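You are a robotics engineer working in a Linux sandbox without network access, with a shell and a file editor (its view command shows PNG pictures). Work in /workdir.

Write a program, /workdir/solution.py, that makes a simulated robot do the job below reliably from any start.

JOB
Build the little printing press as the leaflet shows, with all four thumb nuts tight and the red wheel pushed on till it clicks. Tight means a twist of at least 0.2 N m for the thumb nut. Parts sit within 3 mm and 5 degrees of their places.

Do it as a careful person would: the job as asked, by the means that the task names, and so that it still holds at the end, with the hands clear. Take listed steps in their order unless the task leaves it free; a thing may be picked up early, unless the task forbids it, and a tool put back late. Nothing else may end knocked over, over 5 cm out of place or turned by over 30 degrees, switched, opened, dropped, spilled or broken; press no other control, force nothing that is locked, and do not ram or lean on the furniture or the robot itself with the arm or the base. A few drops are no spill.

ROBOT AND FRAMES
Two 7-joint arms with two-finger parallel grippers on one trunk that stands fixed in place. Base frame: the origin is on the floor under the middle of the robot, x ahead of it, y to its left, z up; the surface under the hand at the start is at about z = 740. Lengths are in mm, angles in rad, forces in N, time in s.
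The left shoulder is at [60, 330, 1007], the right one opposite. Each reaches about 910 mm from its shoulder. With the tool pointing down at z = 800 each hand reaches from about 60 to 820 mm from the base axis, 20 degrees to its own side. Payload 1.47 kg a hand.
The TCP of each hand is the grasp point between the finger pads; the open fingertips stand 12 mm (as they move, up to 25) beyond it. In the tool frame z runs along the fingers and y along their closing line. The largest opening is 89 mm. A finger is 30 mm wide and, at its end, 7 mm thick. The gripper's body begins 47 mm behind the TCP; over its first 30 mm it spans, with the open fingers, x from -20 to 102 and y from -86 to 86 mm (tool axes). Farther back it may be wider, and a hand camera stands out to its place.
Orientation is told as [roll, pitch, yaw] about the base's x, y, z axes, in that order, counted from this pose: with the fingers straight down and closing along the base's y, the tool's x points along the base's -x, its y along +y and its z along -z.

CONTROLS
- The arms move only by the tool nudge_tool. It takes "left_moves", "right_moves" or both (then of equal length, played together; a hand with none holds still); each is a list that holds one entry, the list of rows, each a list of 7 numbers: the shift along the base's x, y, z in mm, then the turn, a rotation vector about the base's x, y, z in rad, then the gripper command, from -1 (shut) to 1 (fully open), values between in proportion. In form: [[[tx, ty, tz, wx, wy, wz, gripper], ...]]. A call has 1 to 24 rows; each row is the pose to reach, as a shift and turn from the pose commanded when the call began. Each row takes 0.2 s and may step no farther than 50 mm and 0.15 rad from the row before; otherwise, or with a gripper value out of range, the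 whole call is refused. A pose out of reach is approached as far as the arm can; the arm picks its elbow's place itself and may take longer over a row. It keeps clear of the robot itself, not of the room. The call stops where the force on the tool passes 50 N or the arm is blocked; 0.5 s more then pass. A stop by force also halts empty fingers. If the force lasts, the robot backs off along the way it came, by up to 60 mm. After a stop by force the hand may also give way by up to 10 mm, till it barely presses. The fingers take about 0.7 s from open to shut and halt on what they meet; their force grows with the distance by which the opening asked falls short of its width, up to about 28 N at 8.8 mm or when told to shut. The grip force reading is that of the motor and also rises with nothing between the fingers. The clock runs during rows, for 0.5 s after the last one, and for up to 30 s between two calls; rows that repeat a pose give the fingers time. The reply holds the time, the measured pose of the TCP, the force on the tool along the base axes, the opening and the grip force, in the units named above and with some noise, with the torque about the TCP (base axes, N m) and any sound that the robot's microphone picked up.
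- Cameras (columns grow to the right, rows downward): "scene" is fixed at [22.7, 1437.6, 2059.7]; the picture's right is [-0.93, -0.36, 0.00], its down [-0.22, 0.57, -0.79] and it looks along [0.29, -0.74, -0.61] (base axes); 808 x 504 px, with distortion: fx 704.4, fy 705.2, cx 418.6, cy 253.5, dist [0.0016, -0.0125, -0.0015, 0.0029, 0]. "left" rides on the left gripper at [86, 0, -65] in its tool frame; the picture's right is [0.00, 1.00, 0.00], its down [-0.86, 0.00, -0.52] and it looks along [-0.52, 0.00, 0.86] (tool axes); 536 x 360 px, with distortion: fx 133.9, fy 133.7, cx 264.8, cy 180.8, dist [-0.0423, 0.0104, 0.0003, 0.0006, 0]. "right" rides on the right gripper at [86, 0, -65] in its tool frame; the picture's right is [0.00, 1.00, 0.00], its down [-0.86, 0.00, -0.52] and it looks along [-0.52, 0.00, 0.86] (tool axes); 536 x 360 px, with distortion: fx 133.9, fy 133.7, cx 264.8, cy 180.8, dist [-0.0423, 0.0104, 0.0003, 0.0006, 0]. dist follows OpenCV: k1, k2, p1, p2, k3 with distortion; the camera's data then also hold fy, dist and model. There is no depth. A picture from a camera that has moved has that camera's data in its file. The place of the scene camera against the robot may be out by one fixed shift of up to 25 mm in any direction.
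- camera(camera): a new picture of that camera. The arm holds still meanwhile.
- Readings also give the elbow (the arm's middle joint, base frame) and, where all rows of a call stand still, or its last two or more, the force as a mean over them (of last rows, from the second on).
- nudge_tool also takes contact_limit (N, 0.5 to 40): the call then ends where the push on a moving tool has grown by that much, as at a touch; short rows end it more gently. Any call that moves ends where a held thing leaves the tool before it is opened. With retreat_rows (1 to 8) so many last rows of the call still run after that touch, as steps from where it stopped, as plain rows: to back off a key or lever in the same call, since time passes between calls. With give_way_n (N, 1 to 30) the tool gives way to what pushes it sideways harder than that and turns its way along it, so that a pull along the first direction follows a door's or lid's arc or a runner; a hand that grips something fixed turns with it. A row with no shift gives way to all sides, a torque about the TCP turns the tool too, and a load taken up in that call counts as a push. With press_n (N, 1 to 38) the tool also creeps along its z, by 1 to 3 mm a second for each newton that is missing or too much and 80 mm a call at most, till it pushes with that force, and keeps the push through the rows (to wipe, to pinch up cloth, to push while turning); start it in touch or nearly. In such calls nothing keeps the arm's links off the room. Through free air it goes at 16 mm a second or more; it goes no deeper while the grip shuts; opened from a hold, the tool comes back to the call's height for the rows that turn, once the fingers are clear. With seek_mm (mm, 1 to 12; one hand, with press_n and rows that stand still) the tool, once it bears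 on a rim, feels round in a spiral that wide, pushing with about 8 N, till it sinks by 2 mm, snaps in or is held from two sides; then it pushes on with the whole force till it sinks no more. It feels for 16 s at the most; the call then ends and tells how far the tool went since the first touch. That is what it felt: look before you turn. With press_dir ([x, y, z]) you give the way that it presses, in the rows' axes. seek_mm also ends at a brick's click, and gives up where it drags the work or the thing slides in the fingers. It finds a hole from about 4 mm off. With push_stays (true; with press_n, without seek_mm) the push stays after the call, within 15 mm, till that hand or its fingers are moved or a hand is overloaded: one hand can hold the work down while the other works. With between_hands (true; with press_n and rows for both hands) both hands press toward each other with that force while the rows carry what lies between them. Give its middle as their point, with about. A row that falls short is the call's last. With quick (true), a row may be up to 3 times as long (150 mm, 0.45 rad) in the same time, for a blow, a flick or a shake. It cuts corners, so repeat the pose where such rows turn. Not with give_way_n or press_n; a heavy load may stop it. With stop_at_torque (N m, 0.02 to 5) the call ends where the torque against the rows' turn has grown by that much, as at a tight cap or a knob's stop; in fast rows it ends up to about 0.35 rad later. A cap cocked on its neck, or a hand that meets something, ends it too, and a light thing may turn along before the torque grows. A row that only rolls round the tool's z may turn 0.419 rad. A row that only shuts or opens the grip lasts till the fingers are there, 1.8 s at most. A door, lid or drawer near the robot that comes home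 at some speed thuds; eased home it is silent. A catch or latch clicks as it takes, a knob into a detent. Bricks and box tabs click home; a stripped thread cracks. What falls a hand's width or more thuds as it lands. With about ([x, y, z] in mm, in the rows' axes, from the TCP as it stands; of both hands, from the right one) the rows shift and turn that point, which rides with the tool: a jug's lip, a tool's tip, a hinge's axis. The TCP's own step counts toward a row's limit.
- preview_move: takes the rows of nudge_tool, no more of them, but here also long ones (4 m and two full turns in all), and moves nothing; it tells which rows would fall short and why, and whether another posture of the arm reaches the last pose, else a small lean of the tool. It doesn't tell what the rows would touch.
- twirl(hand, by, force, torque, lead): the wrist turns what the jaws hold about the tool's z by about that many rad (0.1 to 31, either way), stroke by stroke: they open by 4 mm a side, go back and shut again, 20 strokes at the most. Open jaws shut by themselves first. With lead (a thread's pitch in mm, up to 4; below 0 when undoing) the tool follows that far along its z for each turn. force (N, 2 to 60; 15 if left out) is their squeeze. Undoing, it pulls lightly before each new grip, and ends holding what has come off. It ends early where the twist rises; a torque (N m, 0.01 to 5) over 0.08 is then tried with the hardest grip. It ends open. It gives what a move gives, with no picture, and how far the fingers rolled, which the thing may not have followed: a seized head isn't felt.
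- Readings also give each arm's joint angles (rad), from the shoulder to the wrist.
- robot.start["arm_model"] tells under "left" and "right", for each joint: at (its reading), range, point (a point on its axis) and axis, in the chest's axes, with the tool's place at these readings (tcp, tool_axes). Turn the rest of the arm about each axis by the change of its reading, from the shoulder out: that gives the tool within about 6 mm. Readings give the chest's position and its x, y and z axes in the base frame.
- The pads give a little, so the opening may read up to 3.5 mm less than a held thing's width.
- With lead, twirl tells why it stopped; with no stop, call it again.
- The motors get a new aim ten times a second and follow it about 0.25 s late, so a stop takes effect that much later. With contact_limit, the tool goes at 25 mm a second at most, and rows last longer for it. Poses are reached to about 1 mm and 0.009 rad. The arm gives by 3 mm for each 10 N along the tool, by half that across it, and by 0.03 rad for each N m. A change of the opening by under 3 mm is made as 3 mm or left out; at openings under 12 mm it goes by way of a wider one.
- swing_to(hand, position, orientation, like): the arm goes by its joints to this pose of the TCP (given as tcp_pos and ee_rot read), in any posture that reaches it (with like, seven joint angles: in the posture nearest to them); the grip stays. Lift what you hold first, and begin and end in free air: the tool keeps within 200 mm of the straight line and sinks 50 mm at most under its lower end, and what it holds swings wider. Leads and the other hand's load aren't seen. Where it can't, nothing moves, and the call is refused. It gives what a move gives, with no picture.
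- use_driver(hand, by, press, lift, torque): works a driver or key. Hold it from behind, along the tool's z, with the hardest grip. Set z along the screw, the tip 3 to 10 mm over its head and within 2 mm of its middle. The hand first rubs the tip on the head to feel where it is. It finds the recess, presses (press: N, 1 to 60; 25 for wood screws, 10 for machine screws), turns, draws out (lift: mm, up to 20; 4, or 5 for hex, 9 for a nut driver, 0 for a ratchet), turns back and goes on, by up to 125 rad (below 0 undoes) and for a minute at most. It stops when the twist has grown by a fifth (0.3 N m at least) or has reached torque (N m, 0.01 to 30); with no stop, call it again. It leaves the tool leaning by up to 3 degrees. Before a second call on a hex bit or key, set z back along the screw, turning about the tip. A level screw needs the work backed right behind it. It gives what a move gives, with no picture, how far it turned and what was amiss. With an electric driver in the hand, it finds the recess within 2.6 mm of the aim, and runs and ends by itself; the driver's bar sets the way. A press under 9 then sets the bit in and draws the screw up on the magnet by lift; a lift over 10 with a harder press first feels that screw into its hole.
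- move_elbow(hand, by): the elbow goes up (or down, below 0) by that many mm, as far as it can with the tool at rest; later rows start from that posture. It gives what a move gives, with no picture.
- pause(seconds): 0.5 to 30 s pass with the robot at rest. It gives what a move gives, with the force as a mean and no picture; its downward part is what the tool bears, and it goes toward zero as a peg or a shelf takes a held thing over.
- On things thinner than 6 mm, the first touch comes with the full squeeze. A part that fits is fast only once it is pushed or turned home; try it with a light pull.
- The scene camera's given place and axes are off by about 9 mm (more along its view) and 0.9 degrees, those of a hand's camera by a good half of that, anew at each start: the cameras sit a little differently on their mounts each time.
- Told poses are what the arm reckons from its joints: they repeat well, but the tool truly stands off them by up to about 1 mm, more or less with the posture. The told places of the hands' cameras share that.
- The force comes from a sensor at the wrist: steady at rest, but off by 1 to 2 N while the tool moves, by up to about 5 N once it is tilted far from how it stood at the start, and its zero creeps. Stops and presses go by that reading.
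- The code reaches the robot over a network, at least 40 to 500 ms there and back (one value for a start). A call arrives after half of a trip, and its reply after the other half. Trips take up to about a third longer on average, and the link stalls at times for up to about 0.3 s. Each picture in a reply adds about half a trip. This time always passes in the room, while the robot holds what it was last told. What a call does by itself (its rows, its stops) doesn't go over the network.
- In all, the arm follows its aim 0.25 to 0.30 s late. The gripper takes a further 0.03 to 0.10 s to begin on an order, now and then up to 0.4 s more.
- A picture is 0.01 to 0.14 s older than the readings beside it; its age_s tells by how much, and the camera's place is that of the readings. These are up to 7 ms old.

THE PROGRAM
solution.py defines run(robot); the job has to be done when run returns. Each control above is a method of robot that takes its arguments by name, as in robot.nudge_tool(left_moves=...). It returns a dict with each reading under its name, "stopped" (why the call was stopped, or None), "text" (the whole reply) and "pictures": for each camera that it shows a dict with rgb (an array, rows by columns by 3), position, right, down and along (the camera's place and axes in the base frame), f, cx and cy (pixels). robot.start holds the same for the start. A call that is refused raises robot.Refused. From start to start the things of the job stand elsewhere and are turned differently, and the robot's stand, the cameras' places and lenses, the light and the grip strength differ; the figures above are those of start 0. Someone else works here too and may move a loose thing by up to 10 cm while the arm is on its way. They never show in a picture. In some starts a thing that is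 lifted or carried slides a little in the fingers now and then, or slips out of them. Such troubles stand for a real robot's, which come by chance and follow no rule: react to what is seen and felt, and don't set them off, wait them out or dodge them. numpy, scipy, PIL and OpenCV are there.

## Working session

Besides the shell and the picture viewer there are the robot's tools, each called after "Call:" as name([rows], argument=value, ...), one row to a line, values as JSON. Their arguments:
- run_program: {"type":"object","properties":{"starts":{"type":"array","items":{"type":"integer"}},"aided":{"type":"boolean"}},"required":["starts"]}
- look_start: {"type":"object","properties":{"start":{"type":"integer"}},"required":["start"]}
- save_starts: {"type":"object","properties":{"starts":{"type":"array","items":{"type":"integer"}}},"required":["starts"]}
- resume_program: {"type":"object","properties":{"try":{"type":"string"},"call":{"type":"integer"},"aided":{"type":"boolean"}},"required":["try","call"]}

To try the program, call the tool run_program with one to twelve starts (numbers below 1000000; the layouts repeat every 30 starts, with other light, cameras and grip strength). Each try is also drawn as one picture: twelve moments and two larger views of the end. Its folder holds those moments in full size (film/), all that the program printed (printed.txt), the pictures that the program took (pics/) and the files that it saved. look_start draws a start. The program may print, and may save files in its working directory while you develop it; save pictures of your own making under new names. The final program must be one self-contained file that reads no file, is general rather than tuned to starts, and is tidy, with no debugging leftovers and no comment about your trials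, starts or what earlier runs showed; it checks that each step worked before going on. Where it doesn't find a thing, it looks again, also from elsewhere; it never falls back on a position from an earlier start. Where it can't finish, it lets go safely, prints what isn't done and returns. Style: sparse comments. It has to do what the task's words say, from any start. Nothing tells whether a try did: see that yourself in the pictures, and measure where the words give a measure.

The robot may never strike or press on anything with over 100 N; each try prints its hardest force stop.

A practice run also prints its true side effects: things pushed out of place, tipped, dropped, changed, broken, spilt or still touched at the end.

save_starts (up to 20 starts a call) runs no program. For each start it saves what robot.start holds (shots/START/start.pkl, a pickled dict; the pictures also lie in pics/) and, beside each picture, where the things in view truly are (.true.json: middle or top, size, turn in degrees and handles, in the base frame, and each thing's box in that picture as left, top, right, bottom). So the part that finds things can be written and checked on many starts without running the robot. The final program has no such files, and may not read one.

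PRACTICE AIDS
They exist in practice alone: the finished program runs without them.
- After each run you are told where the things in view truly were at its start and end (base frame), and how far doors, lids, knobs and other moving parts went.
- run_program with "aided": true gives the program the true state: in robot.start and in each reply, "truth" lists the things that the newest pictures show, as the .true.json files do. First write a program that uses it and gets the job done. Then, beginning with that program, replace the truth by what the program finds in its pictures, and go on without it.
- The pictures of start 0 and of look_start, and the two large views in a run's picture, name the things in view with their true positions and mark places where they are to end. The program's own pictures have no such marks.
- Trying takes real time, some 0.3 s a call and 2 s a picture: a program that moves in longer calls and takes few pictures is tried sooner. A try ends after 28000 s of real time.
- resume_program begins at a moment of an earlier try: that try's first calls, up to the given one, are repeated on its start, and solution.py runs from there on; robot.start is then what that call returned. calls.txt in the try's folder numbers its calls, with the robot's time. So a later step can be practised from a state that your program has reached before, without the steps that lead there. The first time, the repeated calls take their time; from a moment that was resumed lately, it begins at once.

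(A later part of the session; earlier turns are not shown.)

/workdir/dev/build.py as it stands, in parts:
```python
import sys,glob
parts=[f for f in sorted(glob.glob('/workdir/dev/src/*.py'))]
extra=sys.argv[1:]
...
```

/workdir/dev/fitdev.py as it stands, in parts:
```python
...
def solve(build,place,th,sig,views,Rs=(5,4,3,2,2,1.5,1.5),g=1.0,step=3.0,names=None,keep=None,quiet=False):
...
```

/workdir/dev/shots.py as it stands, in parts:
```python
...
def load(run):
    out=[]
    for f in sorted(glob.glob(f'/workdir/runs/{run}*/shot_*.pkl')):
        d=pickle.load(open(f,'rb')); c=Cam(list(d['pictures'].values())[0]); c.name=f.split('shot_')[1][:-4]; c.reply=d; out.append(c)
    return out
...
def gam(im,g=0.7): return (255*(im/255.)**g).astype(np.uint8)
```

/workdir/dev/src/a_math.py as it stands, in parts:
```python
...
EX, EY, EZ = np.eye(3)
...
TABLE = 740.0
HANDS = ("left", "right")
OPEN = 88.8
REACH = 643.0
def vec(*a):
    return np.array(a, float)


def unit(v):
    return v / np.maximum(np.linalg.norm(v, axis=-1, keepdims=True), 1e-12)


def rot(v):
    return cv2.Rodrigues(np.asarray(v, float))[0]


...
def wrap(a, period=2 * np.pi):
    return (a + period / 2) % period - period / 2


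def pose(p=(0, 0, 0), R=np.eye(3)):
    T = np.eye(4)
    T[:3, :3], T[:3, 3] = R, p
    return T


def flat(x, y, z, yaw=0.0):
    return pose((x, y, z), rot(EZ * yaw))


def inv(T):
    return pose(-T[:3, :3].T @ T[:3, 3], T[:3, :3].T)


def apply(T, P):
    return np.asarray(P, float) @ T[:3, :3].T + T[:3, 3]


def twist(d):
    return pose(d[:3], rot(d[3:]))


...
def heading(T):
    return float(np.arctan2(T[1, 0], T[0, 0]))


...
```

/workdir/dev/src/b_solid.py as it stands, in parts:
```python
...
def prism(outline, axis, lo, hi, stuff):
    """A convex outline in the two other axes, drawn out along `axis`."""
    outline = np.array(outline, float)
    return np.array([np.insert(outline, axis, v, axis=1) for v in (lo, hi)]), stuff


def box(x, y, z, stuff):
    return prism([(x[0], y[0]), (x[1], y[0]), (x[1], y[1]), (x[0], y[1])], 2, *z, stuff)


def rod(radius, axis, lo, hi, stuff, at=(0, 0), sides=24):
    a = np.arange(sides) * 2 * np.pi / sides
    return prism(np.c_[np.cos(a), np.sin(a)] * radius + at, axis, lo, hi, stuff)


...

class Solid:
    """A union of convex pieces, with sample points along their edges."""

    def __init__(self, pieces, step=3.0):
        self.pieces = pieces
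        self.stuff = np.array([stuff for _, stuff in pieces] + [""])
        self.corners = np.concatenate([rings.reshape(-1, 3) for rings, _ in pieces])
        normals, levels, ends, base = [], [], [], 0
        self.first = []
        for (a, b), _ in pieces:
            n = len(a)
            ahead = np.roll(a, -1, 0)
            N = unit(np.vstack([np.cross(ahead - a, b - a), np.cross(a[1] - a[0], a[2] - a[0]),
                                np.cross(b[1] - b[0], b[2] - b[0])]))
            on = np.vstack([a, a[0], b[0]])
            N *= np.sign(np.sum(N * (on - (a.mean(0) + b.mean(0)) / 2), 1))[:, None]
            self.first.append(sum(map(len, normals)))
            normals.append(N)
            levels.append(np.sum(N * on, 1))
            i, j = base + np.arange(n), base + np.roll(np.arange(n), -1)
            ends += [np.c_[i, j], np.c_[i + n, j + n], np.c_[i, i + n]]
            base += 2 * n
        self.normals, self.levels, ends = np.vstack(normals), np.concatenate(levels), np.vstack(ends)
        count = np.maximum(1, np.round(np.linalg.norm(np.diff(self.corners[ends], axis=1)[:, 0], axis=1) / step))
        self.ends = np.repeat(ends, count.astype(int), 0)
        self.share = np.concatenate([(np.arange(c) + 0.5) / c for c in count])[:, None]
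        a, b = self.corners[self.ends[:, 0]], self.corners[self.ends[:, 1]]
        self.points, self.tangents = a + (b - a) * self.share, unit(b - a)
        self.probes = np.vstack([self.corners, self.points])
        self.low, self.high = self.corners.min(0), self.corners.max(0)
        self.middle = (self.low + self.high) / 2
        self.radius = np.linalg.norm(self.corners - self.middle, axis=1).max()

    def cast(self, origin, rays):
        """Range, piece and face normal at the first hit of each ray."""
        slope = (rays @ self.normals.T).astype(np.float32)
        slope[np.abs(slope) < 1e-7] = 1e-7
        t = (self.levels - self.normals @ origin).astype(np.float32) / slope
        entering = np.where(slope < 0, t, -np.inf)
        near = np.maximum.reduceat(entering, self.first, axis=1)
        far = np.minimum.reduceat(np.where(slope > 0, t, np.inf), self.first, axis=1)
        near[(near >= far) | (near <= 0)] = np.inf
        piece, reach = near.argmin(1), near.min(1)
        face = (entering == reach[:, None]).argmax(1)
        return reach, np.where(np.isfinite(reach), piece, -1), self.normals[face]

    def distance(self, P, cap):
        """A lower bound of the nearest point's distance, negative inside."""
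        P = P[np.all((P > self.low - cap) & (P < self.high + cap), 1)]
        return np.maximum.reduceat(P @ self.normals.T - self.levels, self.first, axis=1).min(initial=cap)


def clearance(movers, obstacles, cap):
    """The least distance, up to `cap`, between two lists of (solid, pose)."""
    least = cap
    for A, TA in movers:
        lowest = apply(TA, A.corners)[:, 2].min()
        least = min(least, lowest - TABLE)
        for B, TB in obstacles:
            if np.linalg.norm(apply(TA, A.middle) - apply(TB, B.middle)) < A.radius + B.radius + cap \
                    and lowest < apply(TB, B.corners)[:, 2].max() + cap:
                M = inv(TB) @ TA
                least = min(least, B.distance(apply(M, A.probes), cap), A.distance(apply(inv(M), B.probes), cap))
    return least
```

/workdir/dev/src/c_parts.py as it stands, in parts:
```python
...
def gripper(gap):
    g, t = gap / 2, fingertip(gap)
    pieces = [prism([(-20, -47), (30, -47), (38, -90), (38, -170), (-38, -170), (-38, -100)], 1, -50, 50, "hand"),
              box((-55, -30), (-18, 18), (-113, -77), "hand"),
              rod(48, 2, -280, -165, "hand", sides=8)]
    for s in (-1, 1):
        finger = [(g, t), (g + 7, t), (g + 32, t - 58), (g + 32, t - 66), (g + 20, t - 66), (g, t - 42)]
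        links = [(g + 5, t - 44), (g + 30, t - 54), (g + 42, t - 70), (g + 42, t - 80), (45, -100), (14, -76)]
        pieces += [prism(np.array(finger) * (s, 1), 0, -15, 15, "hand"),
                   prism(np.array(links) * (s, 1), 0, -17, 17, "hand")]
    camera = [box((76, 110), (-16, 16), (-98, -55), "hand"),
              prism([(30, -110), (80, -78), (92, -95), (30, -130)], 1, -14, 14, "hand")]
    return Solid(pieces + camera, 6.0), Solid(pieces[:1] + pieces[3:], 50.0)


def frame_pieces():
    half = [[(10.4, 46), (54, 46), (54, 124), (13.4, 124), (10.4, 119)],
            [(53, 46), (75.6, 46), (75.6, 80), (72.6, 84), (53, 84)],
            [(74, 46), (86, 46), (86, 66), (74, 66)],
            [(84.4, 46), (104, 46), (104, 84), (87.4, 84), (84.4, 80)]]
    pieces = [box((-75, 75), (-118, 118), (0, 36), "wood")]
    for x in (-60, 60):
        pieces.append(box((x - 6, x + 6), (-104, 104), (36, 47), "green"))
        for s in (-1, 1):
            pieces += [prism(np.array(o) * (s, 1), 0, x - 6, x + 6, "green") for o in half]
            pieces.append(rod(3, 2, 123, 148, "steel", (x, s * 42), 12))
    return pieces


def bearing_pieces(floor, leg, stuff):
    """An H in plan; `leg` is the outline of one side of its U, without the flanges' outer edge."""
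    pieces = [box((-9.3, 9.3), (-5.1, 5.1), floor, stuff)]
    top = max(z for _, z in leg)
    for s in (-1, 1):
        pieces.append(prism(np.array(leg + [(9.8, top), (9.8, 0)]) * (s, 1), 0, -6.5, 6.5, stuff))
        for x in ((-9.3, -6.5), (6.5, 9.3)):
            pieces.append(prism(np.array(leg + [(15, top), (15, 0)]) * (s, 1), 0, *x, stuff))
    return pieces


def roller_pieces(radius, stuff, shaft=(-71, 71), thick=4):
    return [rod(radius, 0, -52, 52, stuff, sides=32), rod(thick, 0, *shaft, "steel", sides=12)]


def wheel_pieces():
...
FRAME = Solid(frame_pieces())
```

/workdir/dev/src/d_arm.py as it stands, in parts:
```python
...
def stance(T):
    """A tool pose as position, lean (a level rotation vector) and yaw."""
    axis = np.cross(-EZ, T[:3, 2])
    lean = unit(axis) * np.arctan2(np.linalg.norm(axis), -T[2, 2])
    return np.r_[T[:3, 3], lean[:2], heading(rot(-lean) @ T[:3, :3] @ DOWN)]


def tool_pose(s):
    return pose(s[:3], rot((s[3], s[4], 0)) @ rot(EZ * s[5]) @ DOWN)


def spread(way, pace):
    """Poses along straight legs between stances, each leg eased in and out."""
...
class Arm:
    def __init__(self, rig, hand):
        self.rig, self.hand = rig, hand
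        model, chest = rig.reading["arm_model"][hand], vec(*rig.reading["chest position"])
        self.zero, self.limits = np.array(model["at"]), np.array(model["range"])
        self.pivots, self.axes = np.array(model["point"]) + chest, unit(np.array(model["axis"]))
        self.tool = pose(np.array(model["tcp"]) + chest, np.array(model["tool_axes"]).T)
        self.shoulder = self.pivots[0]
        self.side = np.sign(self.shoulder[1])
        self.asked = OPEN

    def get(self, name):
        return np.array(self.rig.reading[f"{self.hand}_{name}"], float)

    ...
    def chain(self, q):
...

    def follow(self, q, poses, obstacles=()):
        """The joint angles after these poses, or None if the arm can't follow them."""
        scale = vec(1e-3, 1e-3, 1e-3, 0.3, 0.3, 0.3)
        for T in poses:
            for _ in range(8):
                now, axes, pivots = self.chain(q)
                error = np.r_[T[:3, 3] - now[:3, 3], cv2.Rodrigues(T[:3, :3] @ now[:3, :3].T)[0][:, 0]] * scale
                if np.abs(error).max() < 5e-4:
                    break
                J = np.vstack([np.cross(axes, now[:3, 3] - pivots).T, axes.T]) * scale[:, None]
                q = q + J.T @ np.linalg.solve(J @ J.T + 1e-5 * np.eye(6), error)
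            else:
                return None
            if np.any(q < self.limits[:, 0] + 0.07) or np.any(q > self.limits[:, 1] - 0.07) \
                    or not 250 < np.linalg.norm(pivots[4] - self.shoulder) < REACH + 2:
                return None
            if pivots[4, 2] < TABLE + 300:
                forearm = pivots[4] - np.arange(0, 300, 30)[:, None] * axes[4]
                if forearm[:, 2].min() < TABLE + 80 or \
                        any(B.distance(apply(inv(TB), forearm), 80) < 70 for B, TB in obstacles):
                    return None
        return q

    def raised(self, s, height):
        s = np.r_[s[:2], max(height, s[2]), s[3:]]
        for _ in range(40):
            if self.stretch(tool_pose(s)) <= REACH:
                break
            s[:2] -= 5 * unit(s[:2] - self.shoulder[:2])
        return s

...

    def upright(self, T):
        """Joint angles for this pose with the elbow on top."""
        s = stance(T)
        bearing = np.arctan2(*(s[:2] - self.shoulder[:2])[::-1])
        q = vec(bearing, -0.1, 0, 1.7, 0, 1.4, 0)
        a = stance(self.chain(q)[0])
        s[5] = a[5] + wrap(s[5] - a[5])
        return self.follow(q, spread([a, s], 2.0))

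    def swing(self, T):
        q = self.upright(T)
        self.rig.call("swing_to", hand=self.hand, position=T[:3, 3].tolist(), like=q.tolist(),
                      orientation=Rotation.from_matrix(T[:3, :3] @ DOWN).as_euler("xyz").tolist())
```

```bash
cd /workdir/dev && python - <<'EOF'
s=open('src/d_arm.py').read()
i=s.index("    def follow("); j=s.index("    def raised(")
s=s[:i]+'''    def solve(self, q, T, free=1.0):
        """The least joint motion that brings the tool to T, as the robot would make it."""
        scale = vec(1e-3, 1e-3, 1e-3, 0.3, 0.3, 0.3)
        for _ in range(10):
            now, axes, pivots = self.chain(q)
            error = np.r_[T[:3, 3] - now[:3, 3], cv2.Rodrigues(T[:3, :3] @ now[:3, :3].T)[0][:, 0]] * scale
            if np.abs(error).max() < 5e-4:
                return q, pivots[4] - np.arange(0, 300, 30)[:, None] * axes[4]
            J = np.vstack([np.cross(axes, now[:3, 3] - pivots).T, axes.T]) * scale[:, None] * free
            q = q + J.T @ np.linalg.solve(J @ J.T + 1e-5 * np.eye(6), error)
        return q, None

    def follow(self, q, poses, obstacles=()):
        """The joint angles after these poses, or None if the arm can't follow them."""
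        for T in poses:
            q, forearm = self.solve(q, T)
            if forearm is None or np.any(q < self.limits[:, 0] + 0.07) or np.any(q > self.limits[:, 1] - 0.07) \\
                    or not 250 < np.linalg.norm(forearm[0] - self.shoulder) < REACH + 3:
                return None
            lowest = forearm[:, 2].min() - TABLE
            if lowest < 80 or lowest < 300 and any(B.distance(apply(inv(TB), forearm), 80) < 70 for B, TB in obstacles):
                return None
        return q

    def upright(self, T, obstacles=()):
        """Joint angles for this pose with the elbow on top, or None."""
        s = stance(T)
        q = vec(np.arctan2(s[1] - self.shoulder[1], s[0] - self.shoulder[0]), 0.2, 0, 1.6, 0, 1.0, 0)
        seed, axes, _ = self.chain(q)
        q[6] = np.sign(axes[6, 2]) * wrap(s[5] - stance(seed)[5])
        a = stance(self.chain(q)[0])
        s[5] = a[5] + wrap(s[5] - a[5])
        for share in (0.35, 0.7, 1.0):
            q, _ = self.solve(q, tool_pose(a + (s - a) * share), vec(1, 1, 0, 1, 1, 1, 1))
        q[6] = wrap(q[6])
        return self.follow(q, [T], obstacles)

'''+s[j:]
i=s.index("\n    def upright(self, T):"); j=s.index("\n    def swing(")
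s=s[:i]+s[j:]
s=s.replace("        self.asked = OPEN\n","        self.asked = OPEN\n        self.mount = np.eye(4)\n")
open('src/d_arm.py','w').write(s)

s=open('src/b_solid.py').read()
i=s.index("class Solid"); j=s.index("    def cast(")
s=s[:i]+'''class Solid:
    """A union of convex pieces, with sample points along their edges."""

    def __init__(self, pieces, step=2.0):
        self.pieces = pieces
        self.stuff = np.array([stuff for _, stuff in pieces] + [""])
        self.corners = np.concatenate([rings.reshape(-1, 3) for rings, _ in pieces])
        self.low, self.high = self.corners.min(0), self.corners.max(0)
        self.middle = (self.low + self.high) / 2
        self.radius = np.linalg.norm(self.corners - self.middle, axis=1).max()
        normals, levels, edges, self.first, corner, face = [], [], [], [], 0, 0
        for (a, b), _ in pieces:
            n, i = len(a), np.arange(len(a))
            j = np.roll(i, -1)
            N = unit(np.vstack([np.cross(a[j] - a, b - a), np.cross(a[1] - a[0], a[2] - a[0]),
                                np.cross(b[1] - b[0], b[2] - b[0])]))
            on = np.vstack([a, a[0], b[0]])
            N *= np.sign(np.sum(N * (on - (a.mean(0) + b.mean(0)) / 2), 1))[:, None]
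            normals.append(N)
            levels.append(np.sum(N * on, 1))
            edges.append(np.vstack([np.c_[i, j, i, 0 * i + n], np.c_[i + n, j + n, i, 0 * i + n + 1],
                                    np.c_[j, j + n, i, j]]) + (corner, corner, face, face))
            self.first.append(face)
            corner, face = corner + 2 * n, face + n + 2
        self.normals, self.levels, edges = np.vstack(normals), np.concatenate(levels), np.vstack(edges)
        count = np.linalg.norm(self.corners[edges[:, 0]] - self.corners[edges[:, 1]], axis=1) // step + 1
        share = np.concatenate([(np.arange(c) + 0.5) / c for c in count])[:, None]
        edges = np.repeat(edges, count.astype(int), 0)
        a, b = self.corners[edges[:, 0]], self.corners[edges[:, 1]]
        points = a + (b - a) * share
        bare = self.distances(points) > -0.05
        self.points, self.tangents, self.flanks = points[bare], unit(b - a)[bare], self.normals[edges[bare, 2:]]
        self.probes = np.vstack([self.corners, self.points[::2]])

'''+s[j:]
i=s.index("    def distance("); j=s.index("\n\ndef clearance")
s=s[:i]+'''    def distances(self, P):
        """A lower bound of each point's distance, negative inside."""
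        return np.maximum.reduceat(P @ self.normals.T - self.levels, self.first, axis=1).min(1)

    def distance(self, P, cap):
        return self.distances(P[np.all((P > self.low - cap) & (P < self.high + cap), 1)]).min(initial=cap)
'''+s[j:]
open('src/b_solid.py','w').write(s)
s=open('src/c_parts.py').read()
s=s.replace("Solid(pieces + camera, 6.0)","Solid(pieces + camera, 4.0)")
open('src/c_parts.py','w').write(s)
EOF
cat > src/e_eye.py <<'EOF'


# ---------------------------------------------------------------- seeing

class View:
    """One picture of a hand camera."""

    def __init__(self, picture, arm):
        self.arm, self.tool, self.gap = arm, arm.T, arm.gap
        u, _, v = np.linalg.svd(np.array([picture["right"], picture["down"], picture["along"]], float).T)
        self.told = pose(picture["position"], u @ v)
        self.focal = vec(picture["f"], picture.get("fy", picture["f"]))
        self.centre = vec(picture["cx"], picture["cy"])
        self.lens = np.array(picture.get("dist", np.zeros(5)), float)
        self.rgb = np.asarray(picture["rgb"], np.float32) / 255
        self.linear = self.rgb ** 2.2
        self.size = vec(self.rgb.shape[1], self.centre[1] + 0.74 * self.focal[1])
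        self.fingers = (gripper(round(self.gap))[1], self.tool)

    @property
    def T(self):
        return self.told @ self.arm.mount

    def project(self, Q):
        """Pixels of points that are given in the camera's frame."""
        k1, k2, p1, p2, k3 = self.lens
        z = np.maximum(Q[..., 2], 1.0)
        x, y = Q[..., 0] / z, Q[..., 1] / z
        r2 = x * x + y * y
        f = 1 + r2 * (k1 + r2 * (k2 + r2 * k3))
        return np.stack([x * f + 2 * p1 * x * y + p2 * (r2 + 2 * x * x),
                         y * f + p1 * (r2 + 2 * y * y) + 2 * p2 * x * y], -1) * self.focal + self.centre

    def inside(self, uv, border=5):
        return np.all((uv > border) & (uv < self.size - border), -1)

    def rays(self, uv):
        K = np.array([[self.focal[0], 0, self.centre[0]], [0, self.focal[1], self.centre[1]], [0, 0, 1]])
        n = cv2.undistortPointsIter(np.asarray(uv, float).reshape(-1, 1, 2), K, self.lens, None, None, (3, 20, 1e-6))
        return unit(np.c_[n[:, 0], np.ones(len(n))] @ self.T[:3, :3].T)

    def on_level(self, uv, z):
        rays = self.rays(uv)
        return self.T[:3, 3] + rays * ((z - self.T[2, 3]) / np.minimum(rays[:, 2], -1e-3))[:, None]

    def hidden(self, P, others):
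        """Which of these points lie behind the fingers or other solids."""
        eye, hidden = self.T[:3, 3], np.zeros(len(P), bool)
        rays, ranges = unit(P - eye), np.linalg.norm(P - eye, axis=1)
        for S, T in [self.fingers, *others]:
            offset = apply(T, S.middle) - eye
            near = ~hidden & (np.linalg.norm(np.cross(rays, offset), axis=1) < S.radius) \
                & (ranges > np.linalg.norm(offset) - S.radius)
            if near.any():
                hidden[near] = S.cast(apply(inv(T), eye), rays[near] @ T[:3, :3])[0] < ranges[near] - 1.0
        return hidden

    def edges(self, S, M, others, most=350):
        """The clean visible edges of S at pose M in the camera's frame: points, pixels, outward normals, stuffs."""
        eye = inv(M)[:3, 3]
        facing = np.einsum("nij,nj->ni", S.flanks, S.points - eye) < 0
        sharp = np.sum(S.flanks[:, 0] * S.flanks[:, 1], 1) < 0.8
        Q = apply(M, S.points)
        i = np.nonzero(((facing[:, 0] != facing[:, 1]) | facing[:, 0] & sharp) & self.inside(self.project(Q)))[0]
        i = i[::max(1, len(i) // (3 * most), int(0.5 * np.linalg.norm(eye - S.middle) / self.focal[0]))]
        ranges = np.linalg.norm(Q[i], axis=1)
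        across = np.cross(unit(S.points[i] - eye), S.tangents[i])
        keep = (S.cast(eye, unit(S.points[i] - eye))[0] > ranges - 0.4) & (np.linalg.norm(across, axis=1) > 0.25)
        P, along, across = S.points[i][keep], S.tangents[i][keep], unit(across[keep])
        uv = self.project(apply(M, P))
        normal = unit(self.project(apply(M, P + 0.1 * along)) - uv)[:, ::-1] * (-1, 1)
        pixel = across * (0.1 / np.sum((self.project(apply(M, P + 0.1 * across)) - uv) * normal, 1))[:, None]
        a, b, c, d = (S.cast(eye, unit(P + pixel * s - eye)) for s in (-1.5, -0.05, 0.05, 1.5))

        def same(p, q):
            smooth = (np.sum(p[2] * q[2], 1) > 0.75) & (np.abs(np.minimum(p[0], 1e4) - np.minimum(q[0], 1e4)) < 15)
            return (S.stuff[p[1]] == S.stuff[q[1]]) & ((p[1] < 0) | smooth)

        outline = S.stuff[b[1]] != S.stuff[c[1]]
        plain = (S.stuff[a[1]] == S.stuff[b[1]]) & (S.stuff[c[1]] == S.stuff[d[1]])
        keep = np.where(outline, plain, ~same(b, c) & same(a, b) & same(c, d))
        for s in (-2, 2):
            keep[keep] = ~self.hidden(apply(self.T @ M, (P + pixel * s)[keep]), others)
        flip = b[0] > c[0]
        normal[flip] *= -1
        return P[keep], uv[keep], normal[keep], S.stuff[np.where(flip, c[1], b[1])][keep], outline[keep]

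    def sample(self, image, uv):
        uv = uv.astype(np.float32)
        return cv2.remap(image, uv[..., 0], uv[..., 1], cv2.INTER_LINEAR, borderMode=cv2.BORDER_REPLICATE)

    def steps(self, uv, normal, reach):
        """Offset and strength of the likeliest colour step along each normal."""
        s = np.arange(-reach - 1, reach + 1.01, 0.25)
        line = uv[:, None] + s[:, None] * normal[:, None]
        profile = sum(self.sample(self.linear, line + k * normal[:, None, ::-1] * (-1, 1)) for k in (-1, 0, 1)) / 3
        ahead, behind, s = profile[:, 6:], profile[:, :-6], s[3:-3]
        slope = np.linalg.norm(ahead - behind, axis=2)
        contrast = np.linalg.norm(np.sqrt(ahead + 0.004) - np.sqrt(behind + 0.004), axis=2)
        peak = (slope[:, 1:-1] >= slope[:, 2:]) & (slope[:, 1:-1] > slope[:, :-2])
        merit = peak * np.minimum(contrast[:, 1:-1], 0.25) * np.exp(-(s[1:-1] / reach) ** 2)
        row, j = np.arange(len(uv)), merit.argmax(1) + 1
        left, top, right = slope[row, j - 1], slope[row, j], slope[row, j + 1]
        offset = s[j] + np.clip(0.125 * (left - right) / np.minimum(left - 2 * top + right, -1e-9), -0.25, 0.25)
        return offset, np.clip(contrast[row, j] / 0.08, 0, 1) ** 2 * (merit.max(1) > 0)


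def align(S, views, place, sigma, reaches, others=()):
    """Fits parameters so that the edges of S at place(x, k), in camera k's frame, lie on those in the pictures.

    Also tells what share of the outline was met, and the parameters' remaining spread."""
    sigma = np.array(sigma, float)
    x, support, H = np.zeros(len(sigma)), 0.0, np.eye(len(sigma))
    for reach in reaches:
        found = []
        for k, view in enumerate(views):
            P, uv, normal, _, outline = view.edges(S, place(x * sigma, k), others)
            if len(P):
                offset, weight = view.steps(uv, normal, reach)
                found.append((k, P, uv + normal * offset[:, None], normal, weight * np.where(outline, 1, 0.6), outline))
        if not found:
            return x * sigma, 0.0, sigma

        def misses(y):
            return np.concatenate([np.sum((views[k].project(apply(place(y * sigma, k), P)) - uv) * n, 1)
                                   for k, P, uv, n, _, _ in found])

        weight, outline = (np.concatenate([f[j] for f in found]) for j in (4, 5))
        miss = misses(x)
        J = np.array([misses(x + 1e-3 * e) - miss for e in np.eye(len(x))]).T * 1e3
        step = np.zeros(len(x))
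        for scale in reach * np.linspace(0.6, 0.25, 6):
            w = weight / (1 + ((miss + J @ step) / max(scale, 0.5)) ** 2) ** 2 / (0.25 * reach) ** 2 / 3
            H = J.T @ (J * w[:, None]) + np.eye(len(x))
            step = -np.linalg.solve(H, J.T @ (w * miss) + x)
        x = x + step
        support = float(np.sum(weight * np.exp(-((miss + J @ step) / 0.8) ** 2)) / (np.where(outline, 1, 0.6).sum() + 3))
    return x * sigma, support, np.sqrt(np.diag(np.linalg.inv(H))) * sigma


def nudged(T, d, about):
    """T shifted by d[:3] and turned by d[3:] about one of its points, in the base's axes."""
    R = rot(d[3:]) @ T[:3, :3]
    return pose(apply(T, about) + d[:3] - R @ about, R)


def settle(S, T, views, sigma, reaches=(3, 2, 1.5, 1.5), others=()):
    cameras = [inv(view.T) for view in views]
    d, support, spread_ = align(S, views, lambda x, k: cameras[k] @ nudged(T, x, S.middle), sigma, reaches, others)
    return nudged(T, d, S.middle), support, spread_


def calibrate(views, F, reaches):
    """Finds the frame's pose together with the camera's true place on its hand."""
    arm = views[0].arm
    cameras = [view.T for view in views]
    sigma = [6, 6, 0.3, 0.001, 0.001, 0.03] + [4, 4, 5, 0.01, 0.01, 0.01] + [0.3, 0.3, 0.3, 1e-3, 1e-3, 1e-3] * len(views)

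    def place(x, k):
        return inv(cameras[k] @ twist(x[6:12]) @ twist(x[12 + 6 * k:18 + 6 * k])) @ F @ twist(x[:6])

    x, support, _ = align(FRAME, views, place, sigma, reaches)
    arm.mount = arm.mount @ twist(x[6:12])
    return F @ twist(x[:6]), support, x
EOF
cat > dv.py <<'EOF'
import sys,glob,pickle,time,json
for f in sorted(glob.glob('/workdir/dev/src/*.py')): exec(compile(open(f).read(),f,'exec'))
from shots import sheet,gam
np.set_printoptions(suppress=True,linewidth=200,precision=2)
class FakeRig: pass
def dataset(run):
    rig=FakeRig(); arms={}; views=[]; truth={}
    for f in sorted(glob.glob(f'/workdir/runs/{run}/shot_*.pkl')):
        d=pickle.load(open(f,'rb')); rig.reading=d; h=list(d['pictures'])[0]
        if h not in arms: arms[h]=Arm(rig,h)
        v=View(d['pictures'][h],arms[h]); v.name=f.split('shot_')[1][:-4]; views.append(v)
        for t in d.get('truth',[]): truth[(t['name'],tuple(t['centre']))]=t
    return arms,views,list(truth.values())
def overlay(v,items,size=500,pad=8,others=()):
    E=[v.edges(S,inv(v.T)@T,others) for S,T in items]; uv=np.vstack([e[1] for e in E]); o=np.concatenate([e[4] for e in E])
    if not len(uv): return np.zeros((10,10,3),np.uint8)
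    x0,y0=np.maximum(uv.min(0)-pad,0).astype(int); x1,y1=(uv.max(0)+pad).astype(int)
    sub=(v.rgb[y0:y1,x0:x1]*255).astype(np.uint8); z=size/max(sub.shape[:2])
    im=gam(cv2.resize(sub,None,fx=z,fy=z,interpolation=cv2.INTER_CUBIC))
    for p,a in zip(uv,o): cv2.circle(im,tuple(np.round(((p-[x0,y0]+.5)*z-.5)*16).astype(int).tolist()),14,(255,0,0) if a else (0,255,255),-1,cv2.LINE_AA,4)
    return im[::-1,::-1].copy()
EOF
cat > t_cal.py <<'EOF'
from dv import *
FC=pickle.load(open('frames_coarse.pkl','rb')); out={}
for d in sorted(glob.glob('../runs/009*')+glob.glob('../runs/011*')):
    run=d.split('/')[-1]; s=int(run.split('start')[1]); arms,views,truth=dataset(run)
    f=FC[s]
    for h in ('right','left'):
        t0=time.time(); V=[v for v in views if v.arm.hand==h and 'cal' in v.name]
        F,sup,x=calibrate(V,flat(f[0],f[1],TABLE,f[2]),(10,8,6,4,3,2,1.5,1.5))
        print(s,h,F[:3,3],round(heading(F),4),round(sup,2),x[6:9],x[9:12]*1e3,'per view',np.abs(x[12:].reshape(-1,6)).max(0)*[1,1,1,1e3,1e3,1e3],round(time.time()-t0,1))
        out[run,h]=(F,arms[h].mount)
pickle.dump(out,open('cal.pkl','wb'))
EOF
python t_cal.py
```

```text
0 right [649.69 -99.76 740.01] -0.0032 0.61 [ 2.1  -4.13 -2.  ] [-11.82  -1.37  -2.23] per view [0.03 0.04 0.04 0.11 0.13 0.34] 0.2
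0 left [650.66 -99.28 740.06] -0.0018 0.6 [-1.58 -3.29 -1.41] [-2.94  4.24 -1.53] per view [0.25 0.12 0.15 0.29 0.28 0.3 ] 0.4
1 right [ 650.29 -149.05  740.03] 0.0028 0.63 [-6.06 -2.01 -1.6 ] [ 1.19 -1.09  5.92] per view [0.13 0.18 0.03 0.67 0.17 0.13] 0.4
1 left [ 650.61 -149.6   740.08] 0.002 0.59 [ 1.16 -3.53  3.32] [-0.97  2.65 -6.43] per view [0.27 0.15 0.08 0.34 0.43 0.2 ] 0.3
12 right [ 700.23 -100.06  740.06] -0.0064 0.66 [ 0.19 -1.15 -0.75] [-0.65  4.89 -1.84] per view [0.2  0.2  0.2  0.61 0.35 0.07] 0.3
12 left [701.06 -99.28 740.1 ] 0.0024 0.62 [ 0.5  -0.36 10.04] [-6.71  0.66 -4.47] per view [0.21 0.09 0.35 0.5  0.49 0.27] 0.3
17 right [650.83 -50.41 740.03] 0.0029 0.57 [ 2.75  0.22 -9.5 ] [ 1.68  7.82 -0.07] per view [0.2  0.16 0.19 0.32 0.5  0.13] 0.3
17 left [650.98 -49.94 740.08] 0.0038 0.59 [-5.22  0.74  8.4 ] [-0.38  1.2   4.48] per view [0.16 0.22 0.09 0.43 0.24 0.06] 0.3
18 right [649.55   0.48 740.05] -0.004 0.6 [ 2.73 -3.08 -5.53] [2.04 8.91 5.38] per view [0.19 0.29 0.08 0.46 0.48 0.51] 0.3
18 left [651.01   0.12 740.05] 0.0005 0.56 [-5.71 -2.58 -7.32] [-1.76  2.09  1.66] per view [0.29 0.16 0.1  0.31 0.36 0.1 ] 0.3
2 right [ 648.9  -199.8   740.06] -0.0062 0.62 [ 0.64 -1.84  5.45] [-8.89 -3.    0.32] per view [0.13 0.12 0.18 0.44 0.41 0.37] 0.3
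2 left [ 650.   -199.57  740.05] -0.0001 0.57 [ 4.52 -3.56 -7.26] [ 2.53 -4.31 -8.67] per view [0.2  0.24 0.23 0.8  0.25 0.44] 0.3
22 right [650.39  -0.66 740.04] 0.0005 0.51 [-4.21 -0.31 -6.82] [-0.52 -3.23  2.6 ] per view [0.21 0.26 0.11 0.71 0.43 0.29] 0.3
22 left [658.03   2.08 740.  ] -0.0148 0.22 [-7.11  0.64  7.56] [ 1.41 -2.7   9.53] per view [0.25 0.07 0.19 0.12 0.73 0.15] 0.4
28 right [ 650.44 -199.15  740.09] -0.0012 0.62 [-1.86  0.6   9.71] [2.55 4.72 7.76] per view [0.19 0.24 0.1  0.45 0.39 0.34] 0.3
28 left [ 650.71 -199.16  740.11] 0.001 0.52 [ 3.37 -9.14  6.24] [ 1.1  -1.13 -3.71] per view [0.23 0.23 0.31 0.39 0.3  0.14] 0.3
4 right [649.89  -0.27 740.08] -0.0034 0.55 [-0.8  -7.03  7.88] [-2.13 -7.65  7.92] per view [0.12 0.25 0.08 0.58 0.19 0.65] 0.3
4 left [651.15   1.06 740.09] -0.0045 0.5 [ 0.99 -4.58 -4.34] [-0.51 -0.1  -5.05] per view [0.31 0.23 0.14 0.41 0.53 0.12] 0.3
5 right [ 650.93 -149.36  740.05] 0.0041 0.58 [-2.02 -2.09 -0.29] [ 2.59  9.47 -1.55] per view [0.17 0.15 0.13 0.4  0.25 0.12] 0.3
5 left [ 650.15 -149.99  740.1 ] 0.0002 0.54 [-3.13 -1.48  3.71] [-0.72  9.47 -5.63] per view [0.31 0.21 0.18 1.01 0.5  0.32] 0.3
7 right [ 650.56 -100.35  740.12] -0.0037 0.5 [ 0.67 -7.48 14.55] [-6.11  2.08 -2.26] per view [0.17 0.21 0.14 0.39 0.3  0.46] 0.3
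7 left [651.38 -98.94 740.06] 0.0065 0.55 [3.21 1.88 0.36] [-4.6   1.89  0.21] per view [0.19 0.22 0.14 0.57 0.39 0.04] 0.3
9 right [651.2    0.3  740.04] 0.0021 0.6 [ 1.8  -5.4  -7.59] [ 1.75 -1.67 -5.66] per view [0.21 0.17 0.15 0.38 0.35 0.3 ] 0.3
9 left [651.49   0.88 740.07] 0.0052 0.51 [1.49 1.86 5.79] [-0.21 12.94  3.82] per view [0.18 0.18 0.09 0.45 0.18 0.28] 0.3
```

```bash
cd /workdir/dev && cat >> src/c_parts.py <<'EOF'
SHAPES = {
    "bronze bearing": bearing_pieces((0, 8.5), [(5.1, 0), (5.1, 16.3), (8.2, 20)], "bronze"),
    "drive roller": roller_pieces(18, "steel", (-99, 71), 4.5) + [rod(8, 0, -79, -74, "steel", sides=12)],
    "guide roller": roller_pieces(9, "orange"),
    "bed": [box((-53, 53), (-110, 110), (0, 4), "brown")] + [box((-40, 40), y, (4, 22), "steel") for y in ((-110, -102), (102, 110))],
    "top roller": roller_pieces(20, "black"),
    "white bearing": bearing_pieces((10, 26), [(5.1, 0), (5.1, 26)], "white"),
    "bridge": [box((-10, 10), (-54, 54), (0, 8), "black"), rod(6.8, 2, 7, 26, "steel", sides=16)]
    + [rod(4.1, 2, 7, 8.02, "hole", (0, y), 12) for y in (-42, 42)],
    "thumb nut": [rod(12.5, 2, 0, 15, "yellow"), rod(3.1, 2, 14, 15.02, "hole", sides=12)],
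    "wheel": wheel_pieces(),
}
EOF
cat >> dv.py <<'EOF'
NAMES={'bronze bearing':'bronze bearing','drive roller':'drive roller','orange guide roller':'guide roller','brown press bed':'bed','dark top roller':'top roller','white bearing':'white bearing','black bridge':'bridge','thumb nut':'thumb nut','red hand wheel':'wheel'}
SOL={k:Solid(v) for k,v in SHAPES.items()}
def true_pose(t):
    k=NAMES[t['name']]; S=SOL[k]; R=rot(EZ*np.radians(t['yaw']+90))
    return k,pose(np.array(t['centre'])-R@S.middle,R)
EOF
cat > t_col.py <<'EOF'
from dv import *
FC=pickle.load(open('frames_coarse.pkl','rb')); out={}; DATA=[]; ims=[]
for d in sorted(glob.glob('../runs/009*')+glob.glob('../runs/011*')):
    run=d.split('/')[-1]; s=int(run.split('start')[1]); arms,views,truth=dataset(run)
    f=FC[s]; F0=flat(round(f[0]/50)*50,round(f[1]/50)*50,TABLE)
    for h in ('right','left'):
        V=[v for v in views if v.arm.hand==h and 'start' not in v.name]
        F,sup,x=calibrate(V,F0,(12,10,8,6,4,3,2)); F,sup,x=calibrate(V,F,(2,1.5,1.5))
        print(s,h,F[:3,3]-F0[:3,3],round(heading(F),4),round(sup,2),'per view',np.abs(x[12:].reshape(-1,6)).max(0)*[1,1,1,1e3,1e3,1e3])
        out[run,h]=(F,arms[h].mount)
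    things=[true_pose(t) for t in truth if t['name'] in NAMES]
    V=[v for v in views if 'start' not in v.name]; ref=[]
    for i,(k,T) in enumerate(things):
        others=[(FRAME,F)]+[(SOL[a],b) for j,(a,b) in enumerate(things) if j!=i]
        W=sorted(V,key=lambda v:np.linalg.norm(v.T[:3,3]-T[:3,3]))[:6]
        T2,sup,_=settle(SOL[k],T,W,[1,1,1,.02,.02,.02] if k!='bed' else [2,2,3,.1,.1,.02],others=others,reaches=(3,2,1.5) if k!='bed' else (8,6,4,3,2,1.5))
        ref.append((k,T2,sup,T2[:3,3]-T[:3,3]))
    out[run]=ref
    scene=[(FRAME,F)]+[(SOL[k],T) for k,T,_,_ in ref]
    for v in V:
        uv=np.stack(np.meshgrid(np.arange(536),np.arange(278)),-1).reshape(-1,2); rays=v.rays(uv); eye=v.T[:3,3]
        best=(TABLE-eye[2])/np.minimum(rays[:,2],-1e-3); P=eye+rays*best[:,None]
        lab=np.where((P[:,0]>300)&(P[:,0]<860)&(np.abs(P[:,1]+100)<600),'table','').astype('U16')
        for (S,T),nm in zip(scene+[v.fingers],['frame']+[r[0] for r in ref]+['']):
            near=np.nonzero(np.linalg.norm(np.cross(rays,apply(T,S.middle)-eye),axis=1)<S.radius)[0]
            for ch in np.array_split(near,max(1,len(near)//8000)):
                if not len(ch): continue
                t,p,_=S.cast(apply(inv(T),eye),rays[ch]@T[:3,:3]); m=t<best[ch]; best[ch[m]]=t[m]
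                st=S.stuff[p[m]]; lab[ch[m]]=np.where((st=='black')&(nm=='top roller'),'dark',np.where((st=='steel')&(nm=='drive roller'),'drive',st))
        names,L=np.unique(lab,return_inverse=True); L=L.reshape(278,536).astype(np.uint8)
        core=cv2.erode(L,np.ones((3,3)))==cv2.dilate(L,np.ones((3,3)))
        I=cv2.GaussianBlur(v.rgb,(0,0),0.7)[:278]
        tab=np.median(I[L==list(names).index('table')],0)
        for j,n in enumerate(names):
            px=I[(L==j)&core]
            if n and len(px): DATA.append((str(n),s,v.name,tab,px[np.random.permutation(len(px))[:60]]))
pickle.dump(out,open('cal.pkl','wb')); pickle.dump(DATA,open('col.pkl','wb'))
for k in SOL:
    R=[r for run in out if isinstance(run,str) for r in out[run] if r[0]==k]
    print(k,'support',np.percentile([r[2] for r in R],[0,25,50,100]),'err mean',np.mean([r[3] for r in R],0),'sd',np.std([r[3] for r in R],0))
EOF
time python t_col.py; python -c "import matplotlib; print(matplotlib.__version__)"
```

```text
0 right [1.26 1.55 0.08] -0.0009 0.55 per view [0.44 0.58 0.37 1.5  0.95 0.51]
0 left [0.67 0.47 0.47] 0.0004 0.55 per view [0.19 0.42 0.32 0.77 0.49 1.19]
1 right [0.61 1.27 0.38] 0.0004 0.58 per view [0.35 0.44 0.4  1.07 0.89 1.42]
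1 left [0.42 0.21 0.57] 0.0004 0.56 per view [0.28 0.51 0.25 0.59 0.94 0.92]
12 right [0.13 0.01 0.19] 0.0011 0.62 per view [0.26 0.31 0.2  0.57 0.74 0.3 ]
12 left [0.9  0.42 0.26] -0.0011 0.6 per view [0.44 0.27 0.37 0.88 0.56 0.43]
17 right [ 0.82 -0.42  0.14] 0.002 0.56 per view [0.21 0.22 0.23 0.37 0.65 0.2 ]
17 left [0.94 0.2  0.24] -0.002 0.56 per view [0.25 0.28 0.2  0.57 0.52 0.54]
18 right [-0.77  0.52  0.19] 0.0019 0.61 per view [0.21 0.48 0.32 0.64 1.18 0.97]
18 left [1.02 0.28 0.17] -0.0026 0.56 per view [0.35 0.18 0.19 0.88 0.68 0.62]
2 right [-1.34  0.3   0.22] -0.0005 0.62 per view [0.27 0.37 0.38 0.9  1.24 0.65]
2 left [-0.12  0.32  0.17] -0.0014 0.57 per view [0.18 0.38 0.18 0.79 0.38 0.68]
22 right [ 0.5  -0.64  0.15] 0.0003 0.53 per view [0.25 0.34 0.15 0.79 0.48 0.4 ]
22 left [1.18 0.27 0.22] -0.0016 0.45 per view [0.35 0.25 0.05 0.55 0.45 0.47]
28 right [0.42 0.86 0.25] 0.001 0.61 per view [0.19 0.4  0.16 0.46 0.68 0.47]
28 left [0.4  0.68 0.26] -0.0017 0.52 per view [0.26 0.35 0.28 0.59 0.66 0.38]
4 right [-0.31 -0.31  0.18] -0.0011 0.55 per view [0.1  0.35 0.4  0.76 1.14 0.65]
4 left [1.24 0.89 0.23] -0.0005 0.53 per view [0.35 0.38 0.11 0.65 0.49 0.64]
5 right [1.13 0.68 0.14] 0.0018 0.57 per view [0.23 0.21 0.2  0.4  0.3  0.26]
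5 left [0.07 0.15 0.25] -0.0027 0.52 per view [0.38 0.29 0.15 0.85 0.73 0.98]
7 right [ 0.44 -0.36  0.23] 0.0002 0.49 per view [0.16 0.26 0.22 0.53 0.69 0.59]
7 left [1.31 1.04 0.19] 0.0001 0.53 per view [0.26 0.3  0.11 0.61 0.53 0.75]
9 right [1.27 0.29 0.18] 0.0009 0.59 per view [0.24 0.28 0.13 0.49 0.33 0.31]
9 left [1.64 1.06 0.2 ] -0.0005 0.53 per view [0.26 0.25 0.15 0.6  0.54 0.57]
bronze bearing support [0.42 0.56 0.64 0.78] err mean [ 0.72  0.29 -2.81] sd [0.77 0.76 0.96]
drive roller support [0.48 0.53 0.58 0.66] err mean [ 1.03  0.43 -3.05] sd [0.48 0.43 0.8 ]
guide roller support [0.36 0.46 0.54 0.73] err mean [ 0.91  0.36 -1.99] sd [0.55 1.22 1.51]
bed support [0.39 0.47 0.54 0.63] err mean [ 0.56  0.27 -2.75] sd [0.8  0.99 1.45]
top roller support [0.47 0.51 0.55 0.63] err mean [ 1.    0.11 -2.51] sd [0.99 0.57 1.49]
white bearing support [0.48 0.56 0.62 0.75] err mean [ 0.61  0.47 -2.42] sd [0.95 0.69 0.9 ]
bridge support [0.52 0.62 0.7  0.86] err mean [ 0.66  0.2  -3.23] sd [1.04 0.63 1.39]
thumb nut support [0.35 0.62 0.67 0.77] err mean [ 1.08  0.17 -2.06] sd [0.67 0.59 0.83]
wheel support [0.34 0.45 0.5  0.58] err mean [ 0.4   0.65 -3.98] sd [0.65 0.91 0.9 ]
real	1m15.762s
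user	2m21.493s
sys	0m0.153s
Traceback (most recent call last):
  File "<string>", line 1, in <module>
    import matplotlib; print(matplotlib.__version__)
    ^^^^^^^^^^^^^^^^^
ModuleNotFoundError: No module named 'matplotlib'
```

```bash
cd /workdir/dev && export OMP_NUM_THREADS=1 OPENBLAS_NUM_THREADS=1 && cat > t_z.py <<'EOF'
from dv import *
cal=pickle.load(open('cal.pkl','rb'))
for dz in (3,5):
  E={}
  for run in [r for r in cal if isinstance(r,str)][:8]:
    arms,views,truth=dataset(run); V=[v for v in views if 'start' not in v.name]
    Fs=Solid([box((-75,75),(-118,118),(-dz,36),'wood')]+frame_pieces()[1:]); FRAME=Fs
    for h in HANDS:
        F,arms[h].mount=cal[run,h]; F=flat(F[0,3],F[1,3],TABLE+dz,0)
        T=V[0].told; arms[h].mount=arms[h].mount@twist([0,dz*-0.4,dz*-0.9,0,0,0])
        F,sup,x=calibrate([v for v in V if v.arm.hand==h],F,(4,3,2,1.5,1.5))
        E.setdefault('F',[]).append([wrap(F[0,3],50),wrap(F[1,3],50),F[2,3]-TABLE-dz,sup])
    things=[true_pose(t) for t in truth if t['name'] in NAMES]
    for i,(k,T) in enumerate(things):
        if k=='bed': continue
        others=[(FRAME,F)]+[(SOL[a],b) for j,(a,b) in enumerate(things) if j!=i]
        W=sorted(V,key=lambda v:np.linalg.norm(v.T[:3,3]-T[:3,3]))[:6]
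        T2,sup,_=settle(SOL[k],T,W,[2,2,5,.01,.01,.02],others=others,reaches=(3,2,1.5,1.5))
        E.setdefault(k,[]).append(np.r_[T2[:3,3]-T[:3,3],sup])
  print(dz)
  for k,v in E.items(): print(' ',k,np.median(v,0),np.std(v,0))
EOF
time python t_z.py
```

```text
3
  F [0.12 0.24 0.03 0.56] [0.66 0.52 0.04 0.04]
  bronze bearing [ 0.06  0.33 -1.56  0.69] [0.76 0.68 1.17 0.08]
  white bearing [ 0.05  0.37 -0.86  0.65] [0.66 0.85 0.7  0.07]
  bridge [-0.23  0.16 -1.32  0.74] [0.86 1.05 1.57 0.08]
  drive roller [ 0.58  0.2  -0.08  0.6 ] [0.64 0.29 0.59 0.06]
  top roller [ 1.65 -0.13 -1.39  0.6 ] [0.82 0.57 0.69 0.02]
  guide roller [ 0.33 -0.07 -0.71  0.57] [0.48 1.14 0.89 0.06]
  thumb nut [ 0.44  0.08 -0.33  0.7 ] [0.58 0.5  1.23 0.06]
  wheel [ 0.23  1.31 -2.63  0.53] [0.65 1.08 0.75 0.05]
5
  F [-0.32  0.14 -0.03  0.56] [0.68 0.58 0.08 0.04]
  bronze bearing [-0.23  0.23  0.05  0.65] [0.71 0.76 1.2  0.09]
  white bearing [-0.32  0.28  0.93  0.65] [0.81 0.95 0.99 0.07]
  bridge [-0.4  -0.06  0.14  0.73] [0.83 0.71 1.4  0.08]
  drive roller [0.33 0.29 1.65 0.6 ] [0.68 0.64 0.7  0.07]
  top roller [ 1.79 -0.33  0.29  0.61] [1.3  0.4  0.67 0.02]
  guide roller [-0.2  -0.13  1.32  0.57] [0.45 1.17 0.88 0.07]
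  thumb nut [-0.04  0.02  1.47  0.69] [0.58 0.54 1.51 0.06]
  wheel [-0.27  1.05 -0.46  0.51] [0.66 1.18 0.73 0.06]
real	0m36.693s
user	0m36.549s
sys	0m0.118s
```

```bash
cd /workdir/dev && export OMP_NUM_THREADS=1 OPENBLAS_NUM_THREADS=1 && python - <<'EOF'
s=open('src/c_parts.py').read()
i=s.index("def frame_pieces"); j=s.index("def bearing_pieces")
s=s[:i]+'''def frame_pieces():
    half = [[(10.4, 50), (54, 50), (54, 128), (13.4, 128), (10.4, 123)],
            [(53, 50), (75.6, 50), (75.6, 84), (72.6, 88), (53, 88)],
            [(74, 50), (86, 50), (86, 70), (74, 70)],
            [(84.4, 50), (104, 50), (104, 88), (87.4, 88), (84.4, 84)]]
    pieces = [box((-75, 75), (-118, 118), (0, 40), "wood")]
    for x in (-60, 60):
        pieces.append(box((x - 6, x + 6), (-104, 104), (39, 51), "green"))
        for s in (-1, 1):
            pieces += [prism(np.array(o) * (s, 1), 0, x - 6, x + 6, "green") for o in half]
            pieces.append(rod(3, 2, 127, 152, "steel", (x, s * 42), 12))
    return pieces


'''+s[j:]
open('src/c_parts.py','w').write(s)
s=open('t_col.py').read().replace("[1,1,1,.02,.02,.02]","[1,1,.3,.01,.01,.02]")
open('t_col.py','w').write(s)
EOF
python t_col.py | tail -9; cat > t_plot.py <<'EOF'
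import pickle,numpy as np,cv2
from PIL import Image
D=pickle.load(open('col.pkl','rb'))
def feat(px,tab):
    q=np.log((px+0.02)/(tab+0.02)); return np.c_[q[:,0]-q[:,1],q[:,2]-q[:,1],q[:,1]]
C={}
for n,s,nm,tab,px in D: C.setdefault(n,[]).append(feat(px,tab))
col=dict(table=(200,200,200),wood=(120,120,120),green=(0,160,0),red=(255,0,0),orange=(255,140,0),yellow=(220,220,0),bronze=(150,0,150),white=(0,200,255),black=(0,0,0),dark=(0,0,160),brown=(140,70,20),drive=(100,100,255))
im=np.full((800,1600,3),255,np.uint8)
for n,c in col.items():
    f=np.vstack(C[n]); print(n,len(f),np.round(np.percentile(f,[5,50,95],axis=0).T,2).tolist())
    for p in f[np.random.permutation(len(f))[:2500]]:
        cv2.circle(im,(int(300+p[0]*300),int(300-p[1]*300)),1,c,-1); cv2.circle(im,(int(1300+p[1]*300),int(150-p[2]*220)),1,c,-1)
Image.fromarray(im).save('../pics/a.png')
print(np.round(np.percentile([d[3] for d in D],[0,50,100],axis=0),2))
EOF
python t_plot.py
```

```text
bronze bearing support [0.41 0.57 0.65 0.75] err mean [ 0.14  0.17 -0.13] sd [0.76 0.51 0.25]
drive roller support [0.49 0.52 0.57 0.69] err mean [0.36 0.56 0.26] sd [0.62 0.44 0.33]
guide roller support [0.41 0.51 0.56 0.75] err mean [0.36 0.25 0.07] sd [0.46 0.74 0.29]
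bed support [0.37 0.44 0.5  0.62] err mean [ 0.13  0.29 -0.25] sd [1.62 0.96 2.27]
top roller support [0.47 0.57 0.6  0.63] err mean [ 1.37 -0.17 -0.24] sd [1.17 0.5  0.4 ]
white bearing support [0.44 0.56 0.61 0.75] err mean [ 0.09  0.34 -0.05] sd [0.86 0.7  0.23]
bridge support [0.48 0.59 0.66 0.86] err mean [-0.06  0.1  -0.21] sd [0.97 0.6  0.54]
thumb nut support [0.51 0.63 0.68 0.77] err mean [0.2 0.2 0.1] sd [0.63 0.45 0.21]
wheel support [0.43 0.45 0.49 0.59] err mean [-0.49  0.54 -0.72] sd [0.5  0.86 0.36]
table 8520 [[-0.03, 0.0, 0.07], [-0.26, 0.0, 0.07], [-0.51, 0.01, 0.29]]
wood 8520 [[0.04, 0.16, 0.26], [-1.03, -0.38, 0.07], [-1.3, -0.59, -0.05]]
green 8520 [[-1.38, -0.58, -0.04], [-1.22, -0.44, 0.13], [-1.82, -1.14, -0.43]]
red 7587 [[0.1, 1.05, 1.48], [-0.97, -0.43, 0.03], [-2.14, -1.42, -0.38]]
orange 6348 [[0.33, 0.45, 0.57], [-1.79, -1.0, -0.23], [-1.1, -0.46, 0.0]]
yellow 7737 [[-0.09, 0.11, 0.22], [-1.88, -0.9, 0.09], [-0.8, -0.26, 0.37]]
bronze 6666 [[0.04, 0.25, 0.41], [-1.92, -1.24, -0.12], [-1.36, -0.77, 0.09]]
white 6803 [[-0.16, -0.11, 0.05], [-0.25, 0.19, 0.3], [-0.98, -0.03, 0.47]]
black 7265 [[-0.23, -0.11, 0.14], [-0.39, 0.24, 0.41], [-2.14, -1.24, -0.27]]
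dark 6903 [[-0.22, 0.14, 0.44], [-0.89, 0.08, 0.64], [-3.05, -2.13, -0.43]]
brown 7051 [[0.25, 0.38, 0.47], [-1.29, -0.85, -0.16], [-1.58, -1.04, -0.72]]
drive 7543 [[-0.2, -0.07, 0.09], [-0.33, 0.15, 0.38], [-1.13, -0.5, 0.51]]
[[0.41 0.32 0.19]
 [0.7  0.59 0.41]
 [0.9  0.75 0.56]]
```

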